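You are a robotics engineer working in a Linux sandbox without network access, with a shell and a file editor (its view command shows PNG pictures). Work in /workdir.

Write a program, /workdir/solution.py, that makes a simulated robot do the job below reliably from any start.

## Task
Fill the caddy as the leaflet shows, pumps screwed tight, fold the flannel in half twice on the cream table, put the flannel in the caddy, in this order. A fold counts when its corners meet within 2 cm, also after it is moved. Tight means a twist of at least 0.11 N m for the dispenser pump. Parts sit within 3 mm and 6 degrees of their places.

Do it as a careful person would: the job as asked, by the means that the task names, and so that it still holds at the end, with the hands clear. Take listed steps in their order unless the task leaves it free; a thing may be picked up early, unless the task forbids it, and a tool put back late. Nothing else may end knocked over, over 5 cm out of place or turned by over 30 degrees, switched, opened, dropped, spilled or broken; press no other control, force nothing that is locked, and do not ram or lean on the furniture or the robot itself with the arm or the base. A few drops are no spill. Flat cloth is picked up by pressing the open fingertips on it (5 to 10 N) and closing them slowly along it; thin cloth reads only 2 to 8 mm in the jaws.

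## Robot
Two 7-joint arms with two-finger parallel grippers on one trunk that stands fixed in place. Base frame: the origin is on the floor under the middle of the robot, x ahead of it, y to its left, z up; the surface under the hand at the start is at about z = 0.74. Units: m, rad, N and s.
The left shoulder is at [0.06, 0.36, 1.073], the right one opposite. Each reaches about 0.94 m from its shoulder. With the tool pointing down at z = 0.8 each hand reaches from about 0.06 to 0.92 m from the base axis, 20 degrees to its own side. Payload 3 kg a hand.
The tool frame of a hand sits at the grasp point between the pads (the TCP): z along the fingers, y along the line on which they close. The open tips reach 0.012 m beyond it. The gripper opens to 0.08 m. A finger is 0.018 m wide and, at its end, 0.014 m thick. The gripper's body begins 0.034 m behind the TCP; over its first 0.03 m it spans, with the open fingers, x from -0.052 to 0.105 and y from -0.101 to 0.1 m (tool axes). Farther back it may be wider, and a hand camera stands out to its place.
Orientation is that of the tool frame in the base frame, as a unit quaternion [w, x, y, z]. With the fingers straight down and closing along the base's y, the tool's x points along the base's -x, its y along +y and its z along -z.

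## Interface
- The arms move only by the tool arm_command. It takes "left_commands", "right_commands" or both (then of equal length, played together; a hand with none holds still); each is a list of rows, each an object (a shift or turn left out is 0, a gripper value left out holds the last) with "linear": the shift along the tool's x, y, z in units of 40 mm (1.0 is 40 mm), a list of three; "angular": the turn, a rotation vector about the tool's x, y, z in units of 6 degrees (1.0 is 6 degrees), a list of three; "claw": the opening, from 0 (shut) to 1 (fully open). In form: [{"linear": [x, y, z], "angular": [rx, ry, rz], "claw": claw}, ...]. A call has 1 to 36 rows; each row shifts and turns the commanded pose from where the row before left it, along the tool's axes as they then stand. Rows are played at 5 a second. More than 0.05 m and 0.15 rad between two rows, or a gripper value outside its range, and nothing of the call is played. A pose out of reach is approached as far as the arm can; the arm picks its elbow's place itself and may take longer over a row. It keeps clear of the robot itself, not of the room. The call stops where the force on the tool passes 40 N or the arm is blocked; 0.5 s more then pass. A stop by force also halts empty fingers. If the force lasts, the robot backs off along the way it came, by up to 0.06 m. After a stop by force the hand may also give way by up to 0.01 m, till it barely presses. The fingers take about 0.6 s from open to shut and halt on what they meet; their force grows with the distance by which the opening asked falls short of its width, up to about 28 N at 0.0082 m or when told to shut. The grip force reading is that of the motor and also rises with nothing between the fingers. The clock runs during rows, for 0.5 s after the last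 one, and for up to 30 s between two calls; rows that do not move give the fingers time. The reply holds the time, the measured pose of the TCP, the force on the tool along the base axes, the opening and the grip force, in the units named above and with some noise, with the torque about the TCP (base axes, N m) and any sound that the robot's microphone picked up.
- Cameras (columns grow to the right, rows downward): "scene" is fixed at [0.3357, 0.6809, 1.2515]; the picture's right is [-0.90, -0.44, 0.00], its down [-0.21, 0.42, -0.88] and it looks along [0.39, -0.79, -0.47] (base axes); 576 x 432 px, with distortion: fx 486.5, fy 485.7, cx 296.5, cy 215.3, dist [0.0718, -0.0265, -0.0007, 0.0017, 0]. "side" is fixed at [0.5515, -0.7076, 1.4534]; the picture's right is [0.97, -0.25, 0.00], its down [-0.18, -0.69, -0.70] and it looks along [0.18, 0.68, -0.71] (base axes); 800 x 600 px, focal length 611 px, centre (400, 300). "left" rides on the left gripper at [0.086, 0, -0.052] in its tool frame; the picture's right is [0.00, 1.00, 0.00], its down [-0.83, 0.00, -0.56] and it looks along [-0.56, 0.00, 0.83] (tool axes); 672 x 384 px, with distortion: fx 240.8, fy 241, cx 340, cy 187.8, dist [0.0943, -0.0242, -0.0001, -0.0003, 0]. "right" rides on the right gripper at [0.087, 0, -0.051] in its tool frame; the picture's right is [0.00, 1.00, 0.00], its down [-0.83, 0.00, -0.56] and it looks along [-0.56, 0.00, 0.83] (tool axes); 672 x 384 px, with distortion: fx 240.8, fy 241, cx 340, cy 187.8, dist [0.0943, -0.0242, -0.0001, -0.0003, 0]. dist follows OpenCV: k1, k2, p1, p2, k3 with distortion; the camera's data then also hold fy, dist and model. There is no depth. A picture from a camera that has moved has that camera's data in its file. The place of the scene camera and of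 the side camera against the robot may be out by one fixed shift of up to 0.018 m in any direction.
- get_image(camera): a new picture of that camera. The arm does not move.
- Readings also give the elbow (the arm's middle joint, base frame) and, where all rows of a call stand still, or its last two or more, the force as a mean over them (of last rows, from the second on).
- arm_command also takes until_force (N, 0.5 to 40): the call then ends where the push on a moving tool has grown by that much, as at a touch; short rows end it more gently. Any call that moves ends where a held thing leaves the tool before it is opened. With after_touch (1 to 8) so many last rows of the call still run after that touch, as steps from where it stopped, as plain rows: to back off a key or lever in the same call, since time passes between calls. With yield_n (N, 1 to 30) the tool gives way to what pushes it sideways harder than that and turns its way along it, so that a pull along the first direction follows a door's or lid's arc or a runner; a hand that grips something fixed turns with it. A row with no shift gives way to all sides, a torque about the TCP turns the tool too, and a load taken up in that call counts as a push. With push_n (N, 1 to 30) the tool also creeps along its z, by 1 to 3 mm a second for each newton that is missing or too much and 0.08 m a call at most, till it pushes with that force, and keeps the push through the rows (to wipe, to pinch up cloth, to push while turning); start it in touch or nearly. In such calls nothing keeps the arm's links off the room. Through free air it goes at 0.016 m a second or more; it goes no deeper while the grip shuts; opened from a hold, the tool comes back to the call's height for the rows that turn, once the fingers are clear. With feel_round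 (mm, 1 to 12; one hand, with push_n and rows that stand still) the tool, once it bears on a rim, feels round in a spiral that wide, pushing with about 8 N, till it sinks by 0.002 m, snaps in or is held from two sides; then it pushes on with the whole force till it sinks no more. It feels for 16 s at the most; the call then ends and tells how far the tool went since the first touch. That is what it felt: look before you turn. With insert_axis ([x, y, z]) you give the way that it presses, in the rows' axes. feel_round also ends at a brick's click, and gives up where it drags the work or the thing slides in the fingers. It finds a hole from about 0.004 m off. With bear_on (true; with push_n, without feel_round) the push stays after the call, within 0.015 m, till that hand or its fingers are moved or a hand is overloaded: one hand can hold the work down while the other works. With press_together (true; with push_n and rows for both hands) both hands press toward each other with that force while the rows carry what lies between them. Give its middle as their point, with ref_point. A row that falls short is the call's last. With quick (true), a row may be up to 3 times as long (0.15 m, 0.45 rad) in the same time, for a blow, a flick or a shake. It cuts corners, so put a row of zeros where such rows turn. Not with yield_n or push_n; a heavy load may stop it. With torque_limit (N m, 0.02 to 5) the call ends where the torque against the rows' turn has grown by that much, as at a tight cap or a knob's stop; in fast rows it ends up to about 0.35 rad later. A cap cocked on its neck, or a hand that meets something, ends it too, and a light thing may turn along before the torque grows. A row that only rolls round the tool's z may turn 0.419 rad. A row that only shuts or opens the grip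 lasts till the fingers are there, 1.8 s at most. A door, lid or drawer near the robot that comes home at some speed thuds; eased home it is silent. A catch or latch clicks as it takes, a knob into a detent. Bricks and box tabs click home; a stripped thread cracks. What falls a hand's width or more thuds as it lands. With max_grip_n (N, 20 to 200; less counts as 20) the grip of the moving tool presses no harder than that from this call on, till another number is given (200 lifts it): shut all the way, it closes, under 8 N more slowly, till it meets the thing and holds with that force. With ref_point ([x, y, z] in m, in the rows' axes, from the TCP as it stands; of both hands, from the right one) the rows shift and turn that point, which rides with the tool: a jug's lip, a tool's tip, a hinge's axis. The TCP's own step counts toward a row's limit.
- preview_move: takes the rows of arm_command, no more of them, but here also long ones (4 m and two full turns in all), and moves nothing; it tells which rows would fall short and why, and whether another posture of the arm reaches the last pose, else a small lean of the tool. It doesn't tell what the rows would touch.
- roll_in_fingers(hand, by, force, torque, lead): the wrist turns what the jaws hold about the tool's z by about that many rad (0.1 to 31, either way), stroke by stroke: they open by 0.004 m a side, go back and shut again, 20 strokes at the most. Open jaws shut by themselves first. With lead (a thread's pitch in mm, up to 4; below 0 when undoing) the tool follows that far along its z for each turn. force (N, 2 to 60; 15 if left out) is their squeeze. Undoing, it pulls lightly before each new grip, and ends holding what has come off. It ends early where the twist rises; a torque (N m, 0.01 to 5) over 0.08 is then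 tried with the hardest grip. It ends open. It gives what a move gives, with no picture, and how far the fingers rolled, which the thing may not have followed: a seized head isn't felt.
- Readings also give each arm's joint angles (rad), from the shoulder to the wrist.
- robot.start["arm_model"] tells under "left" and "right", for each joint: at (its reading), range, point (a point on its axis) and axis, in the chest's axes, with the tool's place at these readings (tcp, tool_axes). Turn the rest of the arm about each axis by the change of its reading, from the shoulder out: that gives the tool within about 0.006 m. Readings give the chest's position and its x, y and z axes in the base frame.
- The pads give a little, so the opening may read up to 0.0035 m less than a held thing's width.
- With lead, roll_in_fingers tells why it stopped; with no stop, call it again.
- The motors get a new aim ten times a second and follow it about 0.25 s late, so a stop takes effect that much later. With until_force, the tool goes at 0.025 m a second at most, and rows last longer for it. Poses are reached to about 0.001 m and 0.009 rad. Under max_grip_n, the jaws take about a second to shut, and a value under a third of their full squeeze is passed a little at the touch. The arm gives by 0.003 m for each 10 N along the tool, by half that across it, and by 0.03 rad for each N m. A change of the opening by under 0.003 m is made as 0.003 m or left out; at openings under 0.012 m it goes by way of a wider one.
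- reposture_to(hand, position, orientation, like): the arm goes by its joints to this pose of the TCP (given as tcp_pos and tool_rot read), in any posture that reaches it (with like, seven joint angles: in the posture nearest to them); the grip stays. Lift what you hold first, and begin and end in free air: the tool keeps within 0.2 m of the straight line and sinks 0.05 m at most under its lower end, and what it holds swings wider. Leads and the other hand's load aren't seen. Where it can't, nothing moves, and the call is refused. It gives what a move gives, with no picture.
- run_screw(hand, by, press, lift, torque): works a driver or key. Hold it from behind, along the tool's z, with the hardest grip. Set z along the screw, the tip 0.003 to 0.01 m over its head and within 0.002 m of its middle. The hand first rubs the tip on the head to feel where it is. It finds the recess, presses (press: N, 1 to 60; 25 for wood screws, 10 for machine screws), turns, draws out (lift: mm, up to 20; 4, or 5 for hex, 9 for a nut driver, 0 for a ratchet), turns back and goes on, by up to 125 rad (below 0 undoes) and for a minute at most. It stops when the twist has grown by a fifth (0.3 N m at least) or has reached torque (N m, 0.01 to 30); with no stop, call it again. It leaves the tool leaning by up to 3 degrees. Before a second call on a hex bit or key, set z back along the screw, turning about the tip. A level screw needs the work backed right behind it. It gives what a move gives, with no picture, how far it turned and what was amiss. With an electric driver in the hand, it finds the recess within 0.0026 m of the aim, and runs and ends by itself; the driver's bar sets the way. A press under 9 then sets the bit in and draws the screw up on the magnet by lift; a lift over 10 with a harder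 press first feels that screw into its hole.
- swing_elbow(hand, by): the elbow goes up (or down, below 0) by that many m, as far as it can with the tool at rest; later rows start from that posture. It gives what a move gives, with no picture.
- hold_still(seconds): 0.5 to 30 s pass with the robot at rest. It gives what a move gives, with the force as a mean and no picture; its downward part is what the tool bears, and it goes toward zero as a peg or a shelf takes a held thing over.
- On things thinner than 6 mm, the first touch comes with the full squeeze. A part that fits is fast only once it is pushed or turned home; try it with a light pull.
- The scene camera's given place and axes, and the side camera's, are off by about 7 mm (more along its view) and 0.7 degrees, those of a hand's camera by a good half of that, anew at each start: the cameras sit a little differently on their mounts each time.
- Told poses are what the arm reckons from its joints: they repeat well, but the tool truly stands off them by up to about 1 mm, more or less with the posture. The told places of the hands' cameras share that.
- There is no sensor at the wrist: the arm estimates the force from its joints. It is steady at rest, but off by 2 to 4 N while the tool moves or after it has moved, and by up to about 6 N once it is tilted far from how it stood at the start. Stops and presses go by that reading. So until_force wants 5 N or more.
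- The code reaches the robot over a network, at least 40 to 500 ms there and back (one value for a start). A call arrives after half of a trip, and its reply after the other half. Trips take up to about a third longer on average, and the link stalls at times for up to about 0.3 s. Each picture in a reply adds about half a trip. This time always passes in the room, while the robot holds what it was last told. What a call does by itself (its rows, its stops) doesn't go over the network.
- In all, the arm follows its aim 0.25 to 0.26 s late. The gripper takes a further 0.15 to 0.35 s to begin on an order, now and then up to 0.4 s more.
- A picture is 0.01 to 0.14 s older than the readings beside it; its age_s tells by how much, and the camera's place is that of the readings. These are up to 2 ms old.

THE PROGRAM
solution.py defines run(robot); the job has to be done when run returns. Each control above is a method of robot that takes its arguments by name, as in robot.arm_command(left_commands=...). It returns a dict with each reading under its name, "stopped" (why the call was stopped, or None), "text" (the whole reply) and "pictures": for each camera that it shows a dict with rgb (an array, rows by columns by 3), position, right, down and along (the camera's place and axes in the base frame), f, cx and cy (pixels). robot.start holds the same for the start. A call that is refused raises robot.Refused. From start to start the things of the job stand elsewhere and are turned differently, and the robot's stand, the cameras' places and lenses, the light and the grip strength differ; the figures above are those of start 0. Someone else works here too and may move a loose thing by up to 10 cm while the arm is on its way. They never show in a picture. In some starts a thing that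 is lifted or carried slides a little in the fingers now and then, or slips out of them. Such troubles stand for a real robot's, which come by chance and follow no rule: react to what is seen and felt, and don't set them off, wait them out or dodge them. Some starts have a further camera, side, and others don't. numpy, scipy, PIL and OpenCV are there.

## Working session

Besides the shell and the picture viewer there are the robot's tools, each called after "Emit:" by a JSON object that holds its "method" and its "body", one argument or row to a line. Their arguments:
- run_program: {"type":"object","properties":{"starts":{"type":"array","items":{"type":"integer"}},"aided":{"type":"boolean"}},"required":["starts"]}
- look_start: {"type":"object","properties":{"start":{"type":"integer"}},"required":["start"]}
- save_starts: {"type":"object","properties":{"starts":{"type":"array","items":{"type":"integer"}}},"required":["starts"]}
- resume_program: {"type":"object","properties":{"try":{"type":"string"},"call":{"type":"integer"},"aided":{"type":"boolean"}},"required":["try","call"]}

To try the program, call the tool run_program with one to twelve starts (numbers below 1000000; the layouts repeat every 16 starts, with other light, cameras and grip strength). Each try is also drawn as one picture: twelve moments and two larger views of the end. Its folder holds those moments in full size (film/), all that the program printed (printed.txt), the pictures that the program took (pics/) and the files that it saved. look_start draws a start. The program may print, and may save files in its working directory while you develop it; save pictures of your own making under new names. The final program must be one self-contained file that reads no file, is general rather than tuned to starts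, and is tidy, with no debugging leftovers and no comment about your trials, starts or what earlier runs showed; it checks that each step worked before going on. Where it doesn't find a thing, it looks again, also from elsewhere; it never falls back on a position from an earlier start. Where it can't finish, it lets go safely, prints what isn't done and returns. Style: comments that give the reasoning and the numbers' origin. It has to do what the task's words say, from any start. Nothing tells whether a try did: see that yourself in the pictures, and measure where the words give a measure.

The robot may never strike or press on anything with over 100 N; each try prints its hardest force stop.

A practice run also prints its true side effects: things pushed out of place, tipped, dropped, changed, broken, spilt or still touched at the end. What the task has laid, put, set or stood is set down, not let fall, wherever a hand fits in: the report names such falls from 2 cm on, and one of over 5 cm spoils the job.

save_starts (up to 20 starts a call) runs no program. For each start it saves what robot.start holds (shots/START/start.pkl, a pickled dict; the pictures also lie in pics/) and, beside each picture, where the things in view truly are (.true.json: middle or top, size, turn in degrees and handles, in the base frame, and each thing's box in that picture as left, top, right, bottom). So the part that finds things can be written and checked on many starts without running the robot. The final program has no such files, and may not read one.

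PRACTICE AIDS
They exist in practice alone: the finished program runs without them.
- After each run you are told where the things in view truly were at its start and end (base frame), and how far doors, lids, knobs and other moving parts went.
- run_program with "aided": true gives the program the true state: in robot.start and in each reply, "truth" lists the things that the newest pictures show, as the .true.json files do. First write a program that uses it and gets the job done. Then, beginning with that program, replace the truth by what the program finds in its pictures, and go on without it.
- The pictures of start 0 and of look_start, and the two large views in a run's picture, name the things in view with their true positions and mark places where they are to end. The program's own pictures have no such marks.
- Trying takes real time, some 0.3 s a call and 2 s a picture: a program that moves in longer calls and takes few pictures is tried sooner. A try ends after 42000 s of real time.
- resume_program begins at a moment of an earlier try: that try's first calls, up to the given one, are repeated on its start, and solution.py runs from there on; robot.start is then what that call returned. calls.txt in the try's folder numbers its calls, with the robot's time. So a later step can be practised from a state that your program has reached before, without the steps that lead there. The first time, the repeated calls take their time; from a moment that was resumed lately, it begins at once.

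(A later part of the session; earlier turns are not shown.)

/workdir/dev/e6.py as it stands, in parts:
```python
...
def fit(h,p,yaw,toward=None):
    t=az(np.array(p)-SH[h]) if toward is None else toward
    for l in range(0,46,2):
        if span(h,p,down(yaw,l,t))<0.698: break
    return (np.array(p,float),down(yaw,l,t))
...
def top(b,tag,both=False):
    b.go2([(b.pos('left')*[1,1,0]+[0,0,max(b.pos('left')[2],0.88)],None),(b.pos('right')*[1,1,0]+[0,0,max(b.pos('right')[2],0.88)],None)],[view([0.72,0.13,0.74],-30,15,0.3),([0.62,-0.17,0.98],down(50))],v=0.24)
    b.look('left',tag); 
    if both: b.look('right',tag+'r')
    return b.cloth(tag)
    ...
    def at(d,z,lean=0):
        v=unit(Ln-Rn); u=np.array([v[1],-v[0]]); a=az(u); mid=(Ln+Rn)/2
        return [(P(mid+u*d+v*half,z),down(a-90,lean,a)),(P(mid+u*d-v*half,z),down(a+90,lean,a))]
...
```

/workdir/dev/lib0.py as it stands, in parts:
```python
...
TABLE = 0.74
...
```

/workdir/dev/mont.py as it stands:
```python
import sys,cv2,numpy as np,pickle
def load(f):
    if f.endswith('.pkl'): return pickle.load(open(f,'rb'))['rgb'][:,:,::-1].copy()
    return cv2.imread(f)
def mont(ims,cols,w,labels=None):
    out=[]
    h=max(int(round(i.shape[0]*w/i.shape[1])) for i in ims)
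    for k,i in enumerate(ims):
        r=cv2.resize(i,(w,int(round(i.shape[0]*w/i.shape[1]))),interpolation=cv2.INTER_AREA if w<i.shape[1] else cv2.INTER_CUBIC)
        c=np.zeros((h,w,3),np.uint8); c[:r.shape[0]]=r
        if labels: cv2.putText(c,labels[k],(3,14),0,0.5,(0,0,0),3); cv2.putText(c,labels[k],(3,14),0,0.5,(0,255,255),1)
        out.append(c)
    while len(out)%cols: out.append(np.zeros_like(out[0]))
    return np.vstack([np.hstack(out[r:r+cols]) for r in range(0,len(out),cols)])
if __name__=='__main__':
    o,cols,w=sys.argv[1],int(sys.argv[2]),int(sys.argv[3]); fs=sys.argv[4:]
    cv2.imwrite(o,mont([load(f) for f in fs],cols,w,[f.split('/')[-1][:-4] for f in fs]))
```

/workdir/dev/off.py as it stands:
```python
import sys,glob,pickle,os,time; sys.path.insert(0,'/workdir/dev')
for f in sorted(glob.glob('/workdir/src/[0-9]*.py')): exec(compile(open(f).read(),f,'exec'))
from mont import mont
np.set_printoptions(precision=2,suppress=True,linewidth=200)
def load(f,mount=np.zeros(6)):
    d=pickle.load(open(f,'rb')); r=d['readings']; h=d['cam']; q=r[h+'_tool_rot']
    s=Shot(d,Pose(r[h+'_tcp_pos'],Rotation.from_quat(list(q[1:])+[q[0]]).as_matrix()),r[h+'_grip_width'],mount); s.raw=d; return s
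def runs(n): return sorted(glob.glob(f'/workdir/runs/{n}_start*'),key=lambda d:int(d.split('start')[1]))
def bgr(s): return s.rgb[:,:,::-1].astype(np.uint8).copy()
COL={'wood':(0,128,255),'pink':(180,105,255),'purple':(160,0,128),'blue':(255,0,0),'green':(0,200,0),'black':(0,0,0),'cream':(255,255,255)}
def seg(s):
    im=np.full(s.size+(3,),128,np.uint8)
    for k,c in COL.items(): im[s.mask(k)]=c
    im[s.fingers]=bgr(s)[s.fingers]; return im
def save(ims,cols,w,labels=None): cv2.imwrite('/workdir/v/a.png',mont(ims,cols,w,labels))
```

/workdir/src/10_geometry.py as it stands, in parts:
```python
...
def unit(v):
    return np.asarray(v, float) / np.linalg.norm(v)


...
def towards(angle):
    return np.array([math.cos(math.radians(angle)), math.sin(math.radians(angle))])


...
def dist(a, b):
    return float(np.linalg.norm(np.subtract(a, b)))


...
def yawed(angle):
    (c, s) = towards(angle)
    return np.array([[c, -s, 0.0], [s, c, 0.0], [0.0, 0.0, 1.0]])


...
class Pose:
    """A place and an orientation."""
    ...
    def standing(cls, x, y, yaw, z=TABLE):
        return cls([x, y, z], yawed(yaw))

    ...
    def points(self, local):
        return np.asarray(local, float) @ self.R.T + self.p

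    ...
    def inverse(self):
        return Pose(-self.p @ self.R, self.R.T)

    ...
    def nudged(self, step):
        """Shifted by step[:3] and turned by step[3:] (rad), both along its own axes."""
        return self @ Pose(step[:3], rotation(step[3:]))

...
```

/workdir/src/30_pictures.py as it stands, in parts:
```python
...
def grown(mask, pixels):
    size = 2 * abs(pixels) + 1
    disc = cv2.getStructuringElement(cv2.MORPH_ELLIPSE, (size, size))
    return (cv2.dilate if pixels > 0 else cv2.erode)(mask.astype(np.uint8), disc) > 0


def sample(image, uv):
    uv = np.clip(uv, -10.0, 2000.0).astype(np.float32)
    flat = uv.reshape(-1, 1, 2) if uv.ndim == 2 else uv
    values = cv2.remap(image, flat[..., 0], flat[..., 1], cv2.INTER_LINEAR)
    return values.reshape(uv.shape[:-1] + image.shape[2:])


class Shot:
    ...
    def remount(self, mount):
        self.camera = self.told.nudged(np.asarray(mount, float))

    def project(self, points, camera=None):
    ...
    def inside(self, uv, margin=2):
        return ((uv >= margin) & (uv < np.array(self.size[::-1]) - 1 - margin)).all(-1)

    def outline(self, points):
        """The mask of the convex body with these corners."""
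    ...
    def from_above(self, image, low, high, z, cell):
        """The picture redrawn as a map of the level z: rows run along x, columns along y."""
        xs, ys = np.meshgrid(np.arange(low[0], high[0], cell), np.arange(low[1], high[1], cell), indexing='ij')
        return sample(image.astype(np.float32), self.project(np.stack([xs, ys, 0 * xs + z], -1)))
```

View /workdir/v/a.png

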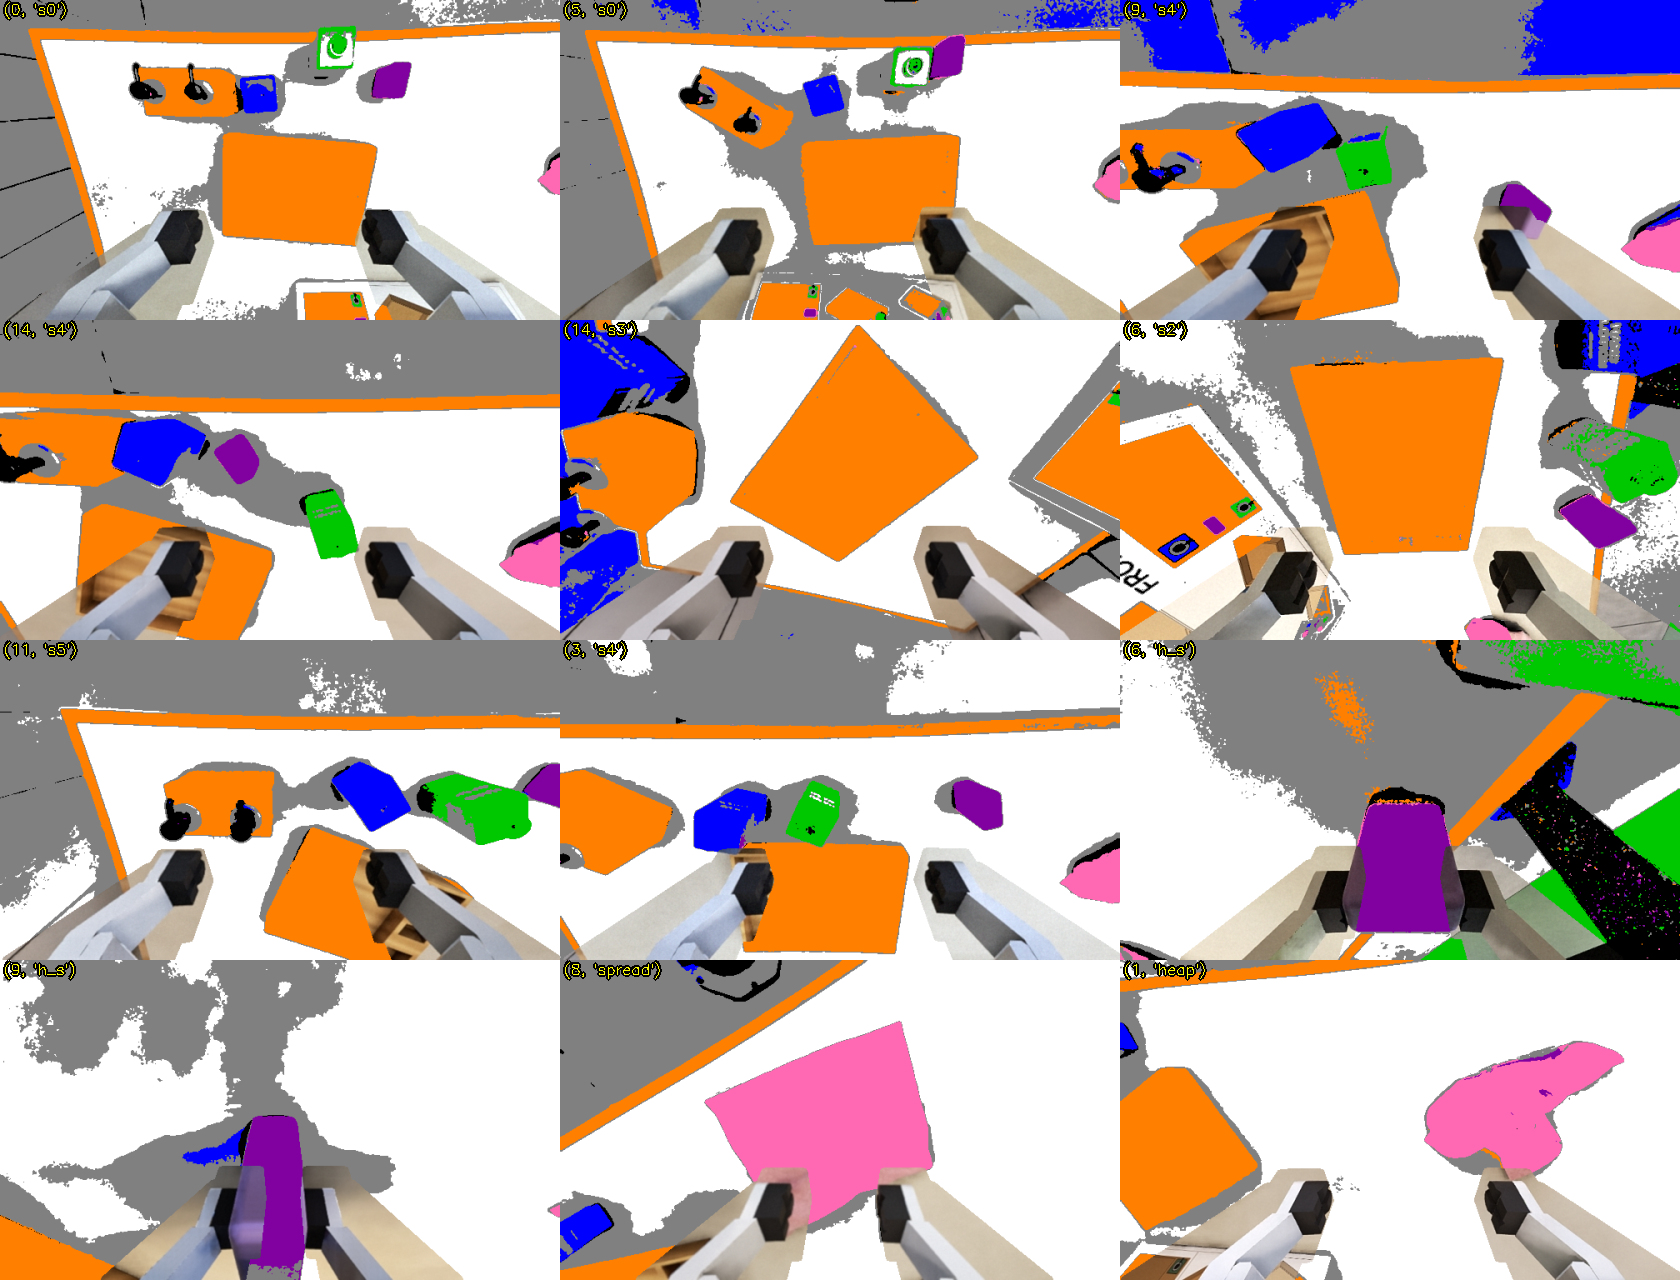

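```bash
cd /workdir; cat > src/20_things.py <<'E'
# ---------------------------------------------------------------------------------------------
# The things, as measured. Each has its origin in the middle of its underside, z up.
# ---------------------------------------------------------------------------------------------
RED, GREEN, BLUE, GREY = np.eye(3)[0], np.eye(3)[1], np.eye(3)[2], np.ones(3) / 3


def rectangle(length, width, x=0.0, y=0.0):
    return np.array([[1, -1], [1, 1], [-1, 1], [-1, -1]]) * [length / 2, width / 2] + [x, y]


def circle(diameter):
    return np.array([towards(a) for a in range(0, 360, 18)]) * diameter / 2 * 1.008


class Prism:
    """An upright convex piece. In the colour channel `dark_in` it is darker than what is round it."""

    def __init__(self, polygon, bottom, top, dark_in=None, rounding=0.0):
        self.dark_in, self.rounding = dark_in, rounding
        self.corners = np.array([at(p, z) for z in (bottom, top) for p in polygon])
        count = len(polygon)
        sides = [at(unit([d[1], -d[0]]), 0.0) for d in np.roll(polygon, -1, axis=0) - polygon]
        self.edges = []
        for k, side in enumerate(sides):
            after = (k + 1) % count
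            inward = -rounding * (side + sides[k - 1]), -rounding * (side + sides[after])
            low = [at(polygon[i], bottom + rounding) + d for i, d in zip((k, after), inward)]
            high = [at(polygon[i], top - rounding) + d for i, d in zip((k, after), inward)]
            self.edges += [(*low, side, -UP), (*high, side, UP), (low[0], high[0], side, sides[k - 1])]

    def contour(self, eye):
        """Its edges that stand against the background as seen from `eye`: (from, to, outward, channel)."""
        found = []
        for a, b, one, other in self.edges if self.dark_in is not None else ():
            sight = eye - (a + b) / 2
            if (one @ sight > 0) != (other @ sight > 0):
                out = unit(np.cross(b - a, sight))
                out *= np.sign(out @ (one + other))
                found.append((a + out * self.rounding, b + out * self.rounding, out, self.dark_in))
        return found


class Body:
    """A thing made of prisms, the first being the main one, and of openings in that one's top."""

    def __init__(self, name, colour, prisms, openings=(), symmetry=360.0):
        self.name, self.colour, self.prisms = name, colour, prisms
        self.openings, self.symmetry = openings, symmetry
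        self.corners = np.vstack([prism.corners for prism in prisms])
        self.size = np.ptp(prisms[0].corners, axis=0)
        self.middle = prisms[0].corners.mean(0)

    def rims(self):
        """The edges of the openings: going outward from the top face, it gets darker."""
        for polygon in self.openings:
            for a, b in zip(polygon, np.roll(polygon, -1, axis=0)):
                yield (at(a, self.size[2]), at(b, self.size[2]),
                       at(unit([a[1] - b[1], b[0] - a[0]]), 0.0), -GREY)


POCKET_X, POCKET_Y = -0.097, 0.0675
TRAY_X, TRAY_SIZE = 0.031, (0.186, 0.184)
FLOOR, RIM = 0.006, 0.030
CADDY = Body('caddy', 'wood', [Prism(rectangle(0.26, 0.196), 0.0, RIM, BLUE)], symmetry=360.0, openings=[
    rectangle(*TRAY_SIZE, TRAY_X), rectangle(0.049, 0.027, POCKET_X),
    rectangle(0.049, 0.049, POCKET_X, POCKET_Y), rectangle(0.049, 0.049, POCKET_X, -POCKET_Y)])
SOAP = Body('soap', 'purple', [Prism(rectangle(0.046, 0.024), 0.0, 0.062, GREEN, 0.004)], symmetry=180.0)
NECK_TOP = 0.098
BOTTLE_SHAPE = [Prism(rectangle(0.046, 0.046), 0.0, 0.084, RED, 0.002), Prism(circle(0.024), 0.084, NECK_TOP)]
LOTION = Body('hand lotion', 'blue', BOTTLE_SHAPE, symmetry=90.0)
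WASH = Body('hand wash', 'green', BOTTLE_SHAPE, symmetry=90.0)
HOLDER = Body('pump holder', 'wood', [Prism(rectangle(0.11, 0.06), 0.0, 0.075, BLUE)], symmetry=180.0)


E
cat > src/40_fitting.py <<'E'
# ---------------------------------------------------------------------------------------------
# Fitting the things' shapes to pictures
# ---------------------------------------------------------------------------------------------
ON_TABLE = (0, 1, 5)      # the ways a thing can move on the table: along x and y, about z
IN_JAWS = (0, 2, 4)       # and between the pads: along the tool's x and z, about its y


def body_mask(shot, body, pose):
    return np.any([shot.outline(pose.points(prism.corners)) for prism in body.prisms], axis=0)


def edge_points(shot, body, pose, hidden):
    """Points along the body's visible edges, about 5 px apart: place, picture normal, channel."""
    eye = pose.local(shot.camera.p)
    outlines = [grown(shot.outline(pose.points(prism.corners)), 1) for prism in body.prisms]
    groups = [(prism.contour(eye), [m for m in outlines if m is not own])
              for prism, own in zip(body.prisms, outlines)] + [(body.rims(), [])]
    places, normals, channels = [np.zeros((0, 3))], [np.zeros((0, 2))], [np.zeros((0, 3))]
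    for edges, covers in groups:
        covered = np.any(covers + [hidden], axis=0)
        for a, b, out, channel in edges:
            ends = shot.project(pose.points([a, b]))
            count = int(np.clip(dist(*ends) / 5, 1, 25))
            local = a + (b - a) * ((np.arange(count)[:, None] + 1.0) / (count + 1))
            uv = shot.project(pose.points(local))
            along = shot.project(pose.points(local + unit(b - a) * 1e-4)) - uv
            normal = along[:, ::-1] * [1, -1] / (np.linalg.norm(along, axis=1, keepdims=True) + 1e-12)
            normal *= np.sign(((shot.project(pose.points(local + out * 1e-4)) - uv) * normal).sum(1))[:, None]
            keep = shot.inside(uv, 4)
            keep[keep] = ~covered[uv[keep, 1].astype(int), uv[keep, 0].astype(int)]
            places.append(local[keep])
            normals.append(normal[keep])
            channels.append(np.tile(channel, (keep.sum(), 1)))
    return np.vstack(places), np.vstack(normals), np.vstack(channels)


def edge_offsets(shot, uv, normals, channels, reach):
    """How far along its normal each point's channel rises most steeply (px), and whether it does."""
    steps = np.arange(-reach - 1.5, reach + 1.6, 0.5)
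    line = uv[:, None] + normals[:, None] * steps[None, :, None]
    beside = normals[:, None, ::-1] * [1, -1]
    values = sum(sample(shot.tone, line + beside * k) for k in (-2, -1, 0, 1, 2)) / 5
    profile = (values * channels[:, None]).sum(-1)
    slope, steps = (profile[:, 4:] - profile[:, :-4]) / 2, steps[2:-2]
    # Of two like edges the nearer is the likelier.
    best = 1 + np.argmax((slope * np.exp(-0.5 * (steps / reach) ** 2))[:, 1:-1], axis=1)
    before, peak, after = (slope[np.arange(len(uv)), best + k] for k in (-1, 0, 1))
    bend = np.minimum(before - 2 * peak + after, -1e-6)
    return steps[best] + 0.5 * np.clip((before - after) / (2 * bend), -1, 1), peak > 0.015


def align(body, pose, shots, hidden=None, frame=None, ways=ON_TABLE, mount=None, reaches=(9, 5, 3, 2.5)):
    """Move the body, in the given ways of `frame`, till its edges lie on those in the pictures.

    With `mount` (an array, changed in place) the camera's offset is found along with it.
    Returns the pose and the share of its visible edge points that lie within 1.3 px of an edge.
    """
    hidden = hidden or [np.zeros(shot.size, bool) for shot in shots]
    share = 0.0
    for reach in reaches:
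        pivot = frame or Pose(pose.points(body.middle), np.eye(3))
        marks, expected = [], 0
        for shot, mask in zip(shots, hidden):
            local, normals, channels = edge_points(shot, body, pose, mask | shot.fingers)
            if len(local):
                uv = shot.project(pose.points(local))
                offsets, sure = edge_offsets(shot, uv, normals, channels, reach)
                marks.append((shot, local[sure], normals[sure], (uv + normals * offsets[:, None])[sure]))
                expected += len(local)
        if sum(len(mark[1]) for mark in marks) < 10:
            return pose, 0.0

        def moved(x):
            step = np.zeros(6)
            step[list(ways)] = x[:len(ways)]
            return pivot.nudged(step) @ pivot.inverse() @ pose

        def misses(x):
            placed = moved(x)
            found = [((shot.project(placed.points(local), None if mount is None else shot.told.nudged(x[-6:]))
                       - target) * normals).sum(1) for shot, local, normals, target in marks]
            # Weak springs keep what the pictures leave open where it is: 1 px for 20 mm or 0.2 rad,
            # and for the mount's stated error of about 5 mm and 0.01 rad.
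            springs = [x[:len(ways)] / np.where(np.array(ways) < 3, 0.02, 0.2)]
            if mount is not None:
                springs.append(x[-6:] / np.repeat([0.005, 0.01], 3))
            return np.concatenate(found + springs)

        start = np.zeros(len(ways)) if mount is None else np.r_[np.zeros(len(ways)), mount]
        result = least_squares(misses, start, loss='cauchy', f_scale=reach / 4, x_scale=1e-3, max_nfev=30)
        pose = moved(result.x)
        if mount is not None:
            mount[:] = result.x[-6:]
            for shot in shots:
                shot.remount(mount)
        share = float((np.abs(result.fun[:-len(start)]) < 1.3).sum() / expected)
    return pose, share


def spot_caddy(shot, hidden):
    """The caddy is the one wooden rectangle of its size; its pockets tell the ends apart."""
    cell, low, high = 0.004, (TOP[0] - 0.05, TOP[2] - 0.05), (1.12, 0.35)
    wood = shot.from_above(shot.mask('wood') * 1.0 - shot.mask('cream'), low, high, TABLE + RIM, cell)
    grid = np.stack(np.meshgrid(*[np.arange(-48, 49) * cell] * 2, indexing='ij'), -1)
    best = (-np.inf,)
    for yaw in range(-180, 0, 3):
        beyond = (np.abs(grid @ yawed(yaw)[:2, :2]) - CADDY.size[:2] / 2).max(-1)
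        score = cv2.filter2D(wood, -1, (beyond < 0) - 1.5 * ((beyond > 0) & (beyond < 0.02)),
                             borderType=cv2.BORDER_CONSTANT)
        best = max(best, (float(score.max()), yaw, *np.unravel_index(score.argmax(), score.shape)))
    x, y = np.add(low, np.multiply(best[2:], cell))
    return max((align(CADDY, Pose.standing(x, y, best[1] + turn), [shot], [hidden]) for turn in (0, 180)),
               key=lambda fit: fit[1])


E
cat > /tmp/a.py <<'E'
exec(open('/workdir/dev/off.py').read())
M={}
for d in runs('007'):
    T={t['name']:t for t in pickle.load(open(d+'/truth.pkl','rb')) if 'centre' in t}; c=T['caddy']
    t0=time.time(); S=[load(f'{d}/shot_s{k}.pkl') for k in range(4)]; t1=time.time()
    p,q=spot_caddy(S[0],np.zeros(S[0].size,bool)); t2=time.time(); m=np.zeros(6)
    p2,q2=align(CADDY,p,S,mount=m,reaches=(12,8,5,3,2.5,2.5)); t3=time.time()
    L=[load(f'{d}/shot_sl{k}.pkl') for k in range(3)]; ml=np.zeros(6)
    p3,q3=align(CADDY,p2,L,ways=(),mount=ml,reaches=(9,6,4,2.5,2.5))
    e=lambda p:np.r_[(p.xy-c['centre'][:2])*1000,p.yaw-c['yaw']]
    print(d[-2:],e(p),'%.2f'%q,e(p2),'%.2f'%q2,m*1000,'%.2f'%q3,ml*1000,'%.1f %.1f %.1f'%(t1-t0,t2-t1,t3-t2))
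    M[int(d.split('start')[1])]={'right':m,'left':ml}
pickle.dump(M,open('dev/mounts.pkl','wb'))
E
python3 /tmp/a.py
```

```text
t0 [-11.72  -0.18  -0.06] 0.90 [-1.11 -0.74 -0.13] 0.94 [ 1.6   6.2   0.06 -9.73 -6.81  1.4 ] 0.88 [-0.86  1.38  0.91 -1.63  5.98 -1.48] 0.1 0.4 0.4
t1 [-3.29  0.28  0.24] 0.83 [-0.38 -0.17  0.2 ] 0.86 [-1.6   0.58  4.93 -7.12  3.24  3.35] 0.81 [-3.39 -2.25 -5.6  -2.75  7.1   0.13] 0.1 0.3 0.4
t3 [-0.77  2.11  0.49] 0.81 [-0.87  0.53  0.07] 0.91 [-2.15 -1.66 -5.53 -1.02 -1.61 10.11] 0.87 [-4.23  1.67 -1.77  1.49  5.33 -0.52] 0.1 0.3 0.3
t4 [-0.89 -6.48 -0.51] 0.90 [-0.34 -1.37 -0.52] 0.85 [ 3.79 -0.2  -2.43 -1.98  3.14  1.57] 0.84 [ 0.05 -4.07  1.69 -5.98  8.48  4.01] 0.1 0.3 0.4
t5 [-3.3  -0.92  0.09] 0.85 [-0.46  0.78 -0.14] 0.86 [ 0.66  1.09  0.73 -3.78  3.25  4.59] 0.80 [ 0.79  4.17 -5.   -2.17 -0.16  5.85] 0.1 0.3 0.4
t6 [1.47 0.14 0.08] 0.74 [-0.34 -2.04  0.32] 0.93 [-0.17 -1.3   7.81 -0.14  4.73 -0.86] 0.82 [ 0.89 -2.57 -1.33 -4.6   1.05  4.75] 0.1 0.3 0.4
t8 [-5.39  0.09  0.39] 0.90 [-0.8   0.37  0.41] 0.93 [-0.57  1.04  2.37 -9.2   1.84 -0.02] 0.86 [  3.91   0.17  -0.26  -4.28  -1.85 -14.68] 0.1 0.3 0.4
t9 [-1.49 -6.34 -0.6 ] 0.66 [ 0.26 -0.33 -0.18] 0.90 [ 3.82 -1.08  7.8  -7.01  4.8  -3.15] 0.90 [  4.62   1.54   2.63 -16.1    4.9   -2.05] 0.1 0.3 0.4
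11 [-8.16 -2.73 -0.7 ] 0.91 [-0.32 -1.6  -0.01] 0.85 [ -1.38   6.89   0.61  -2.49   2.52 -10.76] 0.76 [  4.77  -1.21  -2.63 -15.08  -9.05  -1.5 ] 0.1 0.3 0.4
13 [ 0.78 -4.79 -0.03] 0.81 [-0.46 -0.65 -0.06] 0.87 [ 3.94  0.06 -5.97  4.23 -0.49  1.48] 0.86 [ -0.89  -4.21 -11.23  -5.98   1.31   6.67] 0.1 0.3 0.4
14 [-2.71  0.02 -0.05] 0.92 [ 0.76 -1.23  0.2 ] 0.87 [ 0.71 -0.29  1.6  -9.55 -6.33 -3.86] 0.68 [  0.89   1.38 -12.43  -0.15  -1.49  -1.92] 0.1 0.3 0.4
15 [ 2.78 -6.35  0.14] 0.83 [-0.15 -2.72  0.23] 0.87 [ 2.14 -1.59  2.1   1.83  5.08  0.08] 0.81 [ 2.2  -2.17  1.99 -5.24  6.3   7.4 ] 0.1 0.4 0.4
```

```bash
cd /workdir; cat > dev/cal.py <<'E'
exec(open('/workdir/dev/off.py').read())
import collections
M={}; acc=collections.defaultdict(list); E=[]
for d in runs('007'):
    T={t['name']:t for t in pickle.load(open(d+'/truth.pkl','rb')) if 'centre' in t}; c=T['caddy']
    S=[load(f'{d}/shot_s{k}.pkl') for k in range(4)]
    p,q=spot_caddy(S[0],np.zeros(S[0].size,bool)); m=np.zeros(6)
    p2,q2=align(CADDY,p,S,mount=m,reaches=(12,8,5,3,2.5,2.5))
    L=[load(f'{d}/shot_sl{k}.pkl') for k in range(3)]; ml=np.zeros(6)
    p3,q3=align(CADDY,p2,L,ways=(),mount=ml,reaches=(9,6,4,2.5,2.5))
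    E.append(np.r_[(p2.xy-c['centre'][:2])*1000,p2.yaw-c['yaw'],q2,q3,m*1000])
    M[int(d.split('start')[1])]={'right':m,'left':ml}
    for s in S:
        loc,n,ch=edge_points(s,CADDY,p2,s.fingers); uv=s.project(p2.points(loc)); o,ok=edge_offsets(s,uv,n,ch,3)
        for l,u,nn,oo,k,cc in zip(loc,uv,n,o,ok,ch):
            if not k: continue
            g=np.array([(s.project(p2.points(l+e*1e-3))-u)@nn for e in np.eye(3)[:2]]); ax=int(np.argmax(np.abs(g)))
            if np.abs(g).max()<0.3: continue
            eye=p2.local(s.camera.p); facing=np.sign(g[ax])*(eye[ax]-l[ax])>0
            acc[('xy'[ax],round(l[ax]*1000),round(l[2]*1000),'hole' if cc[0]<0 else 'out', 'P' if l[0]<-0.066 else 'T' ,int(np.sign(g[ax])),bool(facing))].append(oo/g[ax])
if len(sys.argv)>1:
  for k,v in sorted(acc.items()):
    if len(v)>60: print(k,len(v),'%.2f %.2f'%(np.median(v),np.subtract(*np.percentile(v,[75,25]))))
print(np.mean(E,0),np.std(E,0),sep='\n')
pickle.dump(M,open('/workdir/dev/mounts.pkl','wb'))
E
python3 dev/cal.py v
```

```text
('x', -130, 0, 'out', 'P', -1, True) 175 -1.66 3.54
('x', -130, 30, 'out', 'P', -1, False) 953 0.08 0.85
('x', -122, 30, 'hole', 'P', 1, False) 226 0.68 0.31
('x', -122, 30, 'hole', 'P', 1, True) 709 0.78 0.45
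('x', -73, 30, 'hole', 'P', -1, False) 595 0.27 0.39
('x', -73, 30, 'hole', 'P', -1, True) 321 0.01 0.31
('x', -62, 30, 'hole', 'T', 1, False) 370 -0.85 0.43
('x', -62, 30, 'hole', 'T', 1, True) 789 -0.67 0.44
('x', 124, 30, 'hole', 'T', -1, False) 250 -0.29 0.31
('x', 124, 30, 'hole', 'T', -1, True) 850 -0.48 0.53
('x', 130, 0, 'out', 'T', 1, True) 173 1.47 0.87
('x', 130, 30, 'out', 'T', 1, False) 909 0.28 1.94
('y', -98, 0, 'out', 'P', -1, True) 150 0.60 0.60
('y', -98, 0, 'out', 'T', -1, True) 475 0.49 0.48
('y', -98, 30, 'out', 'P', -1, False) 135 -0.73 0.84
('y', -98, 30, 'out', 'T', -1, False) 433 -0.41 0.88
('y', -92, 30, 'hole', 'P', 1, False) 209 0.02 0.35
('y', -92, 30, 'hole', 'P', 1, True) 209 0.00 0.20
('y', -92, 30, 'hole', 'T', 1, False) 625 -0.30 0.42
('y', -92, 30, 'hole', 'T', 1, True) 573 -0.14 0.33
('y', -43, 30, 'hole', 'P', -1, False) 77 -0.62 0.23
('y', -43, 30, 'hole', 'P', -1, True) 310 -0.66 0.32
('y', -14, 30, 'hole', 'P', 1, False) 330 0.72 0.42
('y', 14, 30, 'hole', 'P', -1, True) 348 -0.47 0.34
('y', 43, 30, 'hole', 'P', 1, False) 346 0.84 0.43
('y', 92, 30, 'hole', 'P', -1, True) 332 0.11 0.33
('y', 92, 30, 'hole', 'T', -1, True) 1149 0.00 0.37
('y', 98, 30, 'out', 'P', 1, False) 271 -0.16 6.44
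('y', 98, 30, 'out', 'T', 1, False) 886 0.44 5.93
[-0.35 -0.77  0.03  0.89  0.82  0.9   0.81  1.17 -3.83  1.11  0.33]
[0.48 1.03 0.25 0.03 0.06 2.09 2.72 4.24 4.48 3.94 4.84]
```

```bash
cd /workdir; python3 - <<'E'
import re
s=open('src/20_things.py').read()
s=s.replace("RED, GREEN, BLUE, GREY = np.eye(3)[0], np.eye(3)[1], np.eye(3)[2], np.ones(3) / 3\n","RED, GREEN, GREY = np.eye(3)[0], np.eye(3)[1], np.ones(3) / 3\n# Wood has 0.55 as much blue as red in light and in shade, so this mix is zero all over it.\nNOT_WOOD = np.array([-0.55, 0.0, 1.0])\n")
s=s.replace("RIM, BLUE)","RIM, NOT_WOOD)").replace("0.075, BLUE)","0.075, NOT_WOOD)").replace("POCKET_X, POCKET_Y = -0.097, 0.0675","POCKET_X, POCKET_Y = -0.0966, 0.0677")
s=s.replace("rectangle(0.049, 0.049, POCKET_X, POCKET_Y), rectangle(0.049, 0.049, POCKET_X, -POCKET_Y)","rectangle(0.0485, 0.0485, POCKET_X, POCKET_Y), rectangle(0.0485, 0.0485, POCKET_X, -POCKET_Y)").replace("rectangle(0.049, 0.027, POCKET_X)","rectangle(0.0485, 0.0262, POCKET_X)")
open('src/20_things.py','w').write(s)
E
sed -i 's/cc\[0\]<0 else/cc[2]<0 else/' dev/cal.py; python3 dev/cal.py v
```

```text
('x', -130, 0, 'out', 'P', -1, True) 175 -0.38 2.19
('x', -130, 30, 'out', 'P', -1, False) 953 0.27 0.65
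('x', -121, 30, 'hole', 'P', 1, False) 218 0.26 0.17
('x', -121, 30, 'hole', 'P', 1, True) 698 0.26 0.39
('x', -72, 30, 'hole', 'P', -1, False) 592 0.23 0.46
('x', -72, 30, 'hole', 'P', -1, True) 317 0.09 0.25
('x', -62, 30, 'hole', 'T', 1, False) 370 -0.63 0.27
('x', -62, 30, 'hole', 'T', 1, True) 789 -0.56 0.42
('x', 124, 30, 'hole', 'T', -1, False) 225 -0.18 0.33
('x', 124, 30, 'hole', 'T', -1, True) 875 -0.33 0.51
('x', 130, 0, 'out', 'T', 1, True) 175 0.01 1.25
('x', 130, 30, 'out', 'T', 1, False) 912 0.35 1.01
('y', -98, 0, 'out', 'P', -1, True) 150 0.74 0.46
('y', -98, 0, 'out', 'T', -1, True) 475 0.62 0.47
('y', -98, 30, 'out', 'P', -1, False) 136 -0.38 0.73
('y', -98, 30, 'out', 'T', -1, False) 433 -0.05 0.51
('y', -92, 30, 'hole', 'P', 1, False) 204 -0.08 0.30
('y', -92, 30, 'hole', 'P', 1, True) 209 -0.11 0.26
('y', -92, 30, 'hole', 'T', 1, False) 625 -0.31 0.47
('y', -92, 30, 'hole', 'T', 1, True) 573 -0.22 0.36
('y', -43, 30, 'hole', 'P', -1, False) 76 -0.21 0.31
('y', -43, 30, 'hole', 'P', -1, True) 308 -0.27 0.33
('y', -13, 30, 'hole', 'P', 1, False) 327 0.25 0.31
('y', 13, 30, 'hole', 'P', -1, True) 344 -0.12 0.31
('y', 43, 30, 'hole', 'P', 1, False) 340 0.33 0.34
('y', 92, 30, 'hole', 'P', -1, True) 329 0.06 0.38
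('y', 92, 30, 'hole', 'T', -1, True) 1149 -0.08 0.40
('y', 98, 30, 'out', 'P', 1, False) 274 0.35 0.91
('y', 98, 30, 'out', 'T', 1, False) 890 0.41 0.70
[-0.25 -0.61  0.09  0.97  0.91  0.93  1.18  1.18 -2.75  1.09 -0.78]
[0.45 1.03 0.25 0.01 0.07 2.16 2.71 4.17 4.35 3.89 4.92]
```

```bash
cd /workdir; cat >> dev/off.py <<'E'
MOUNTS=pickle.load(open('/workdir/dev/mounts.pkl','rb')) if os.path.exists('/workdir/dev/mounts.pkl') else {}
def cload(f):
    k=int(f.split('_start')[1].split('/')[0]); s=load(f)
    if k in MOUNTS: s.remount(MOUNTS[k][s.raw['cam']])
    return s
def draw(s,fits,scale=3,crop=None,pad=25):
    im=cv2.resize(bgr(s),None,fx=scale,fy=scale,interpolation=cv2.INTER_CUBIC); U=[]
    for body,pose in fits:
        loc,n,ch=edge_points(s,body,pose,np.zeros(s.size,bool)); uv=s.project(pose.points(loc)); U.append(s.project(pose.points(body.corners)))
        for u in uv: cv2.circle(im,tuple(np.round(((u+0.5)*scale-0.5)*4).astype(int)),4,(0,0,255),-1,cv2.LINE_AA,2)
    if crop:
        U=np.vstack(U); c=(U.min(0)+U.max(0))/2; r=np.ptp(U,axis=0).max()/2+pad; r=min(r,190); c=np.clip(c,r,np.array(s.size[::-1])-r)
        im=im[int((c[1]-r)*scale):int((c[1]+r)*scale),int((c[0]-r)*scale):int((c[0]+r)*scale)]
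    return im
E
cat > /tmp/a.py <<'E'
exec(open('/workdir/dev/off.py').read())
ims=[]
for tag in ('p3','p4','p5'):
    s=cload(f'runs/006_start9/shot_{tag}.pkl'); im=cv2.resize(bgr(s),None,fx=4,fy=4,interpolation=cv2.INTER_CUBIC)
    for z in range(-30,81,10):
        for x,c in ((0.016,(0,0,255)),(0.0,(255,255,0))):
            u=(s.project(s.hand.points([x,0,z/1000]))+0.5)*4; cv2.circle(im,tuple(u.astype(int)),3,c,-1); cv2.putText(im,str(z),tuple(u.astype(int)+[8 if x else -40,4]),0,0.5,c,1)
    ims.append(im[450:,1100:1650])
cv2.imwrite('v/a.png',np.hstack(ims))
s=cload('runs/007_start14/shot_s3.pkl'); a=cv2.resize(bgr(s)[120:330,:170],None,fx=4,fy=4,interpolation=cv2.INTER_CUBIC)
s=cload('runs/007_start5/shot_s5.pkl'); b=cv2.resize(bgr(s)[90:300,200:440],None,fx=4,fy=4,interpolation=cv2.INTER_CUBIC)
cv2.imwrite('v/b.png',np.hstack([a,b]))
E
python3 /tmp/a.py
```

```text
(no output)
```

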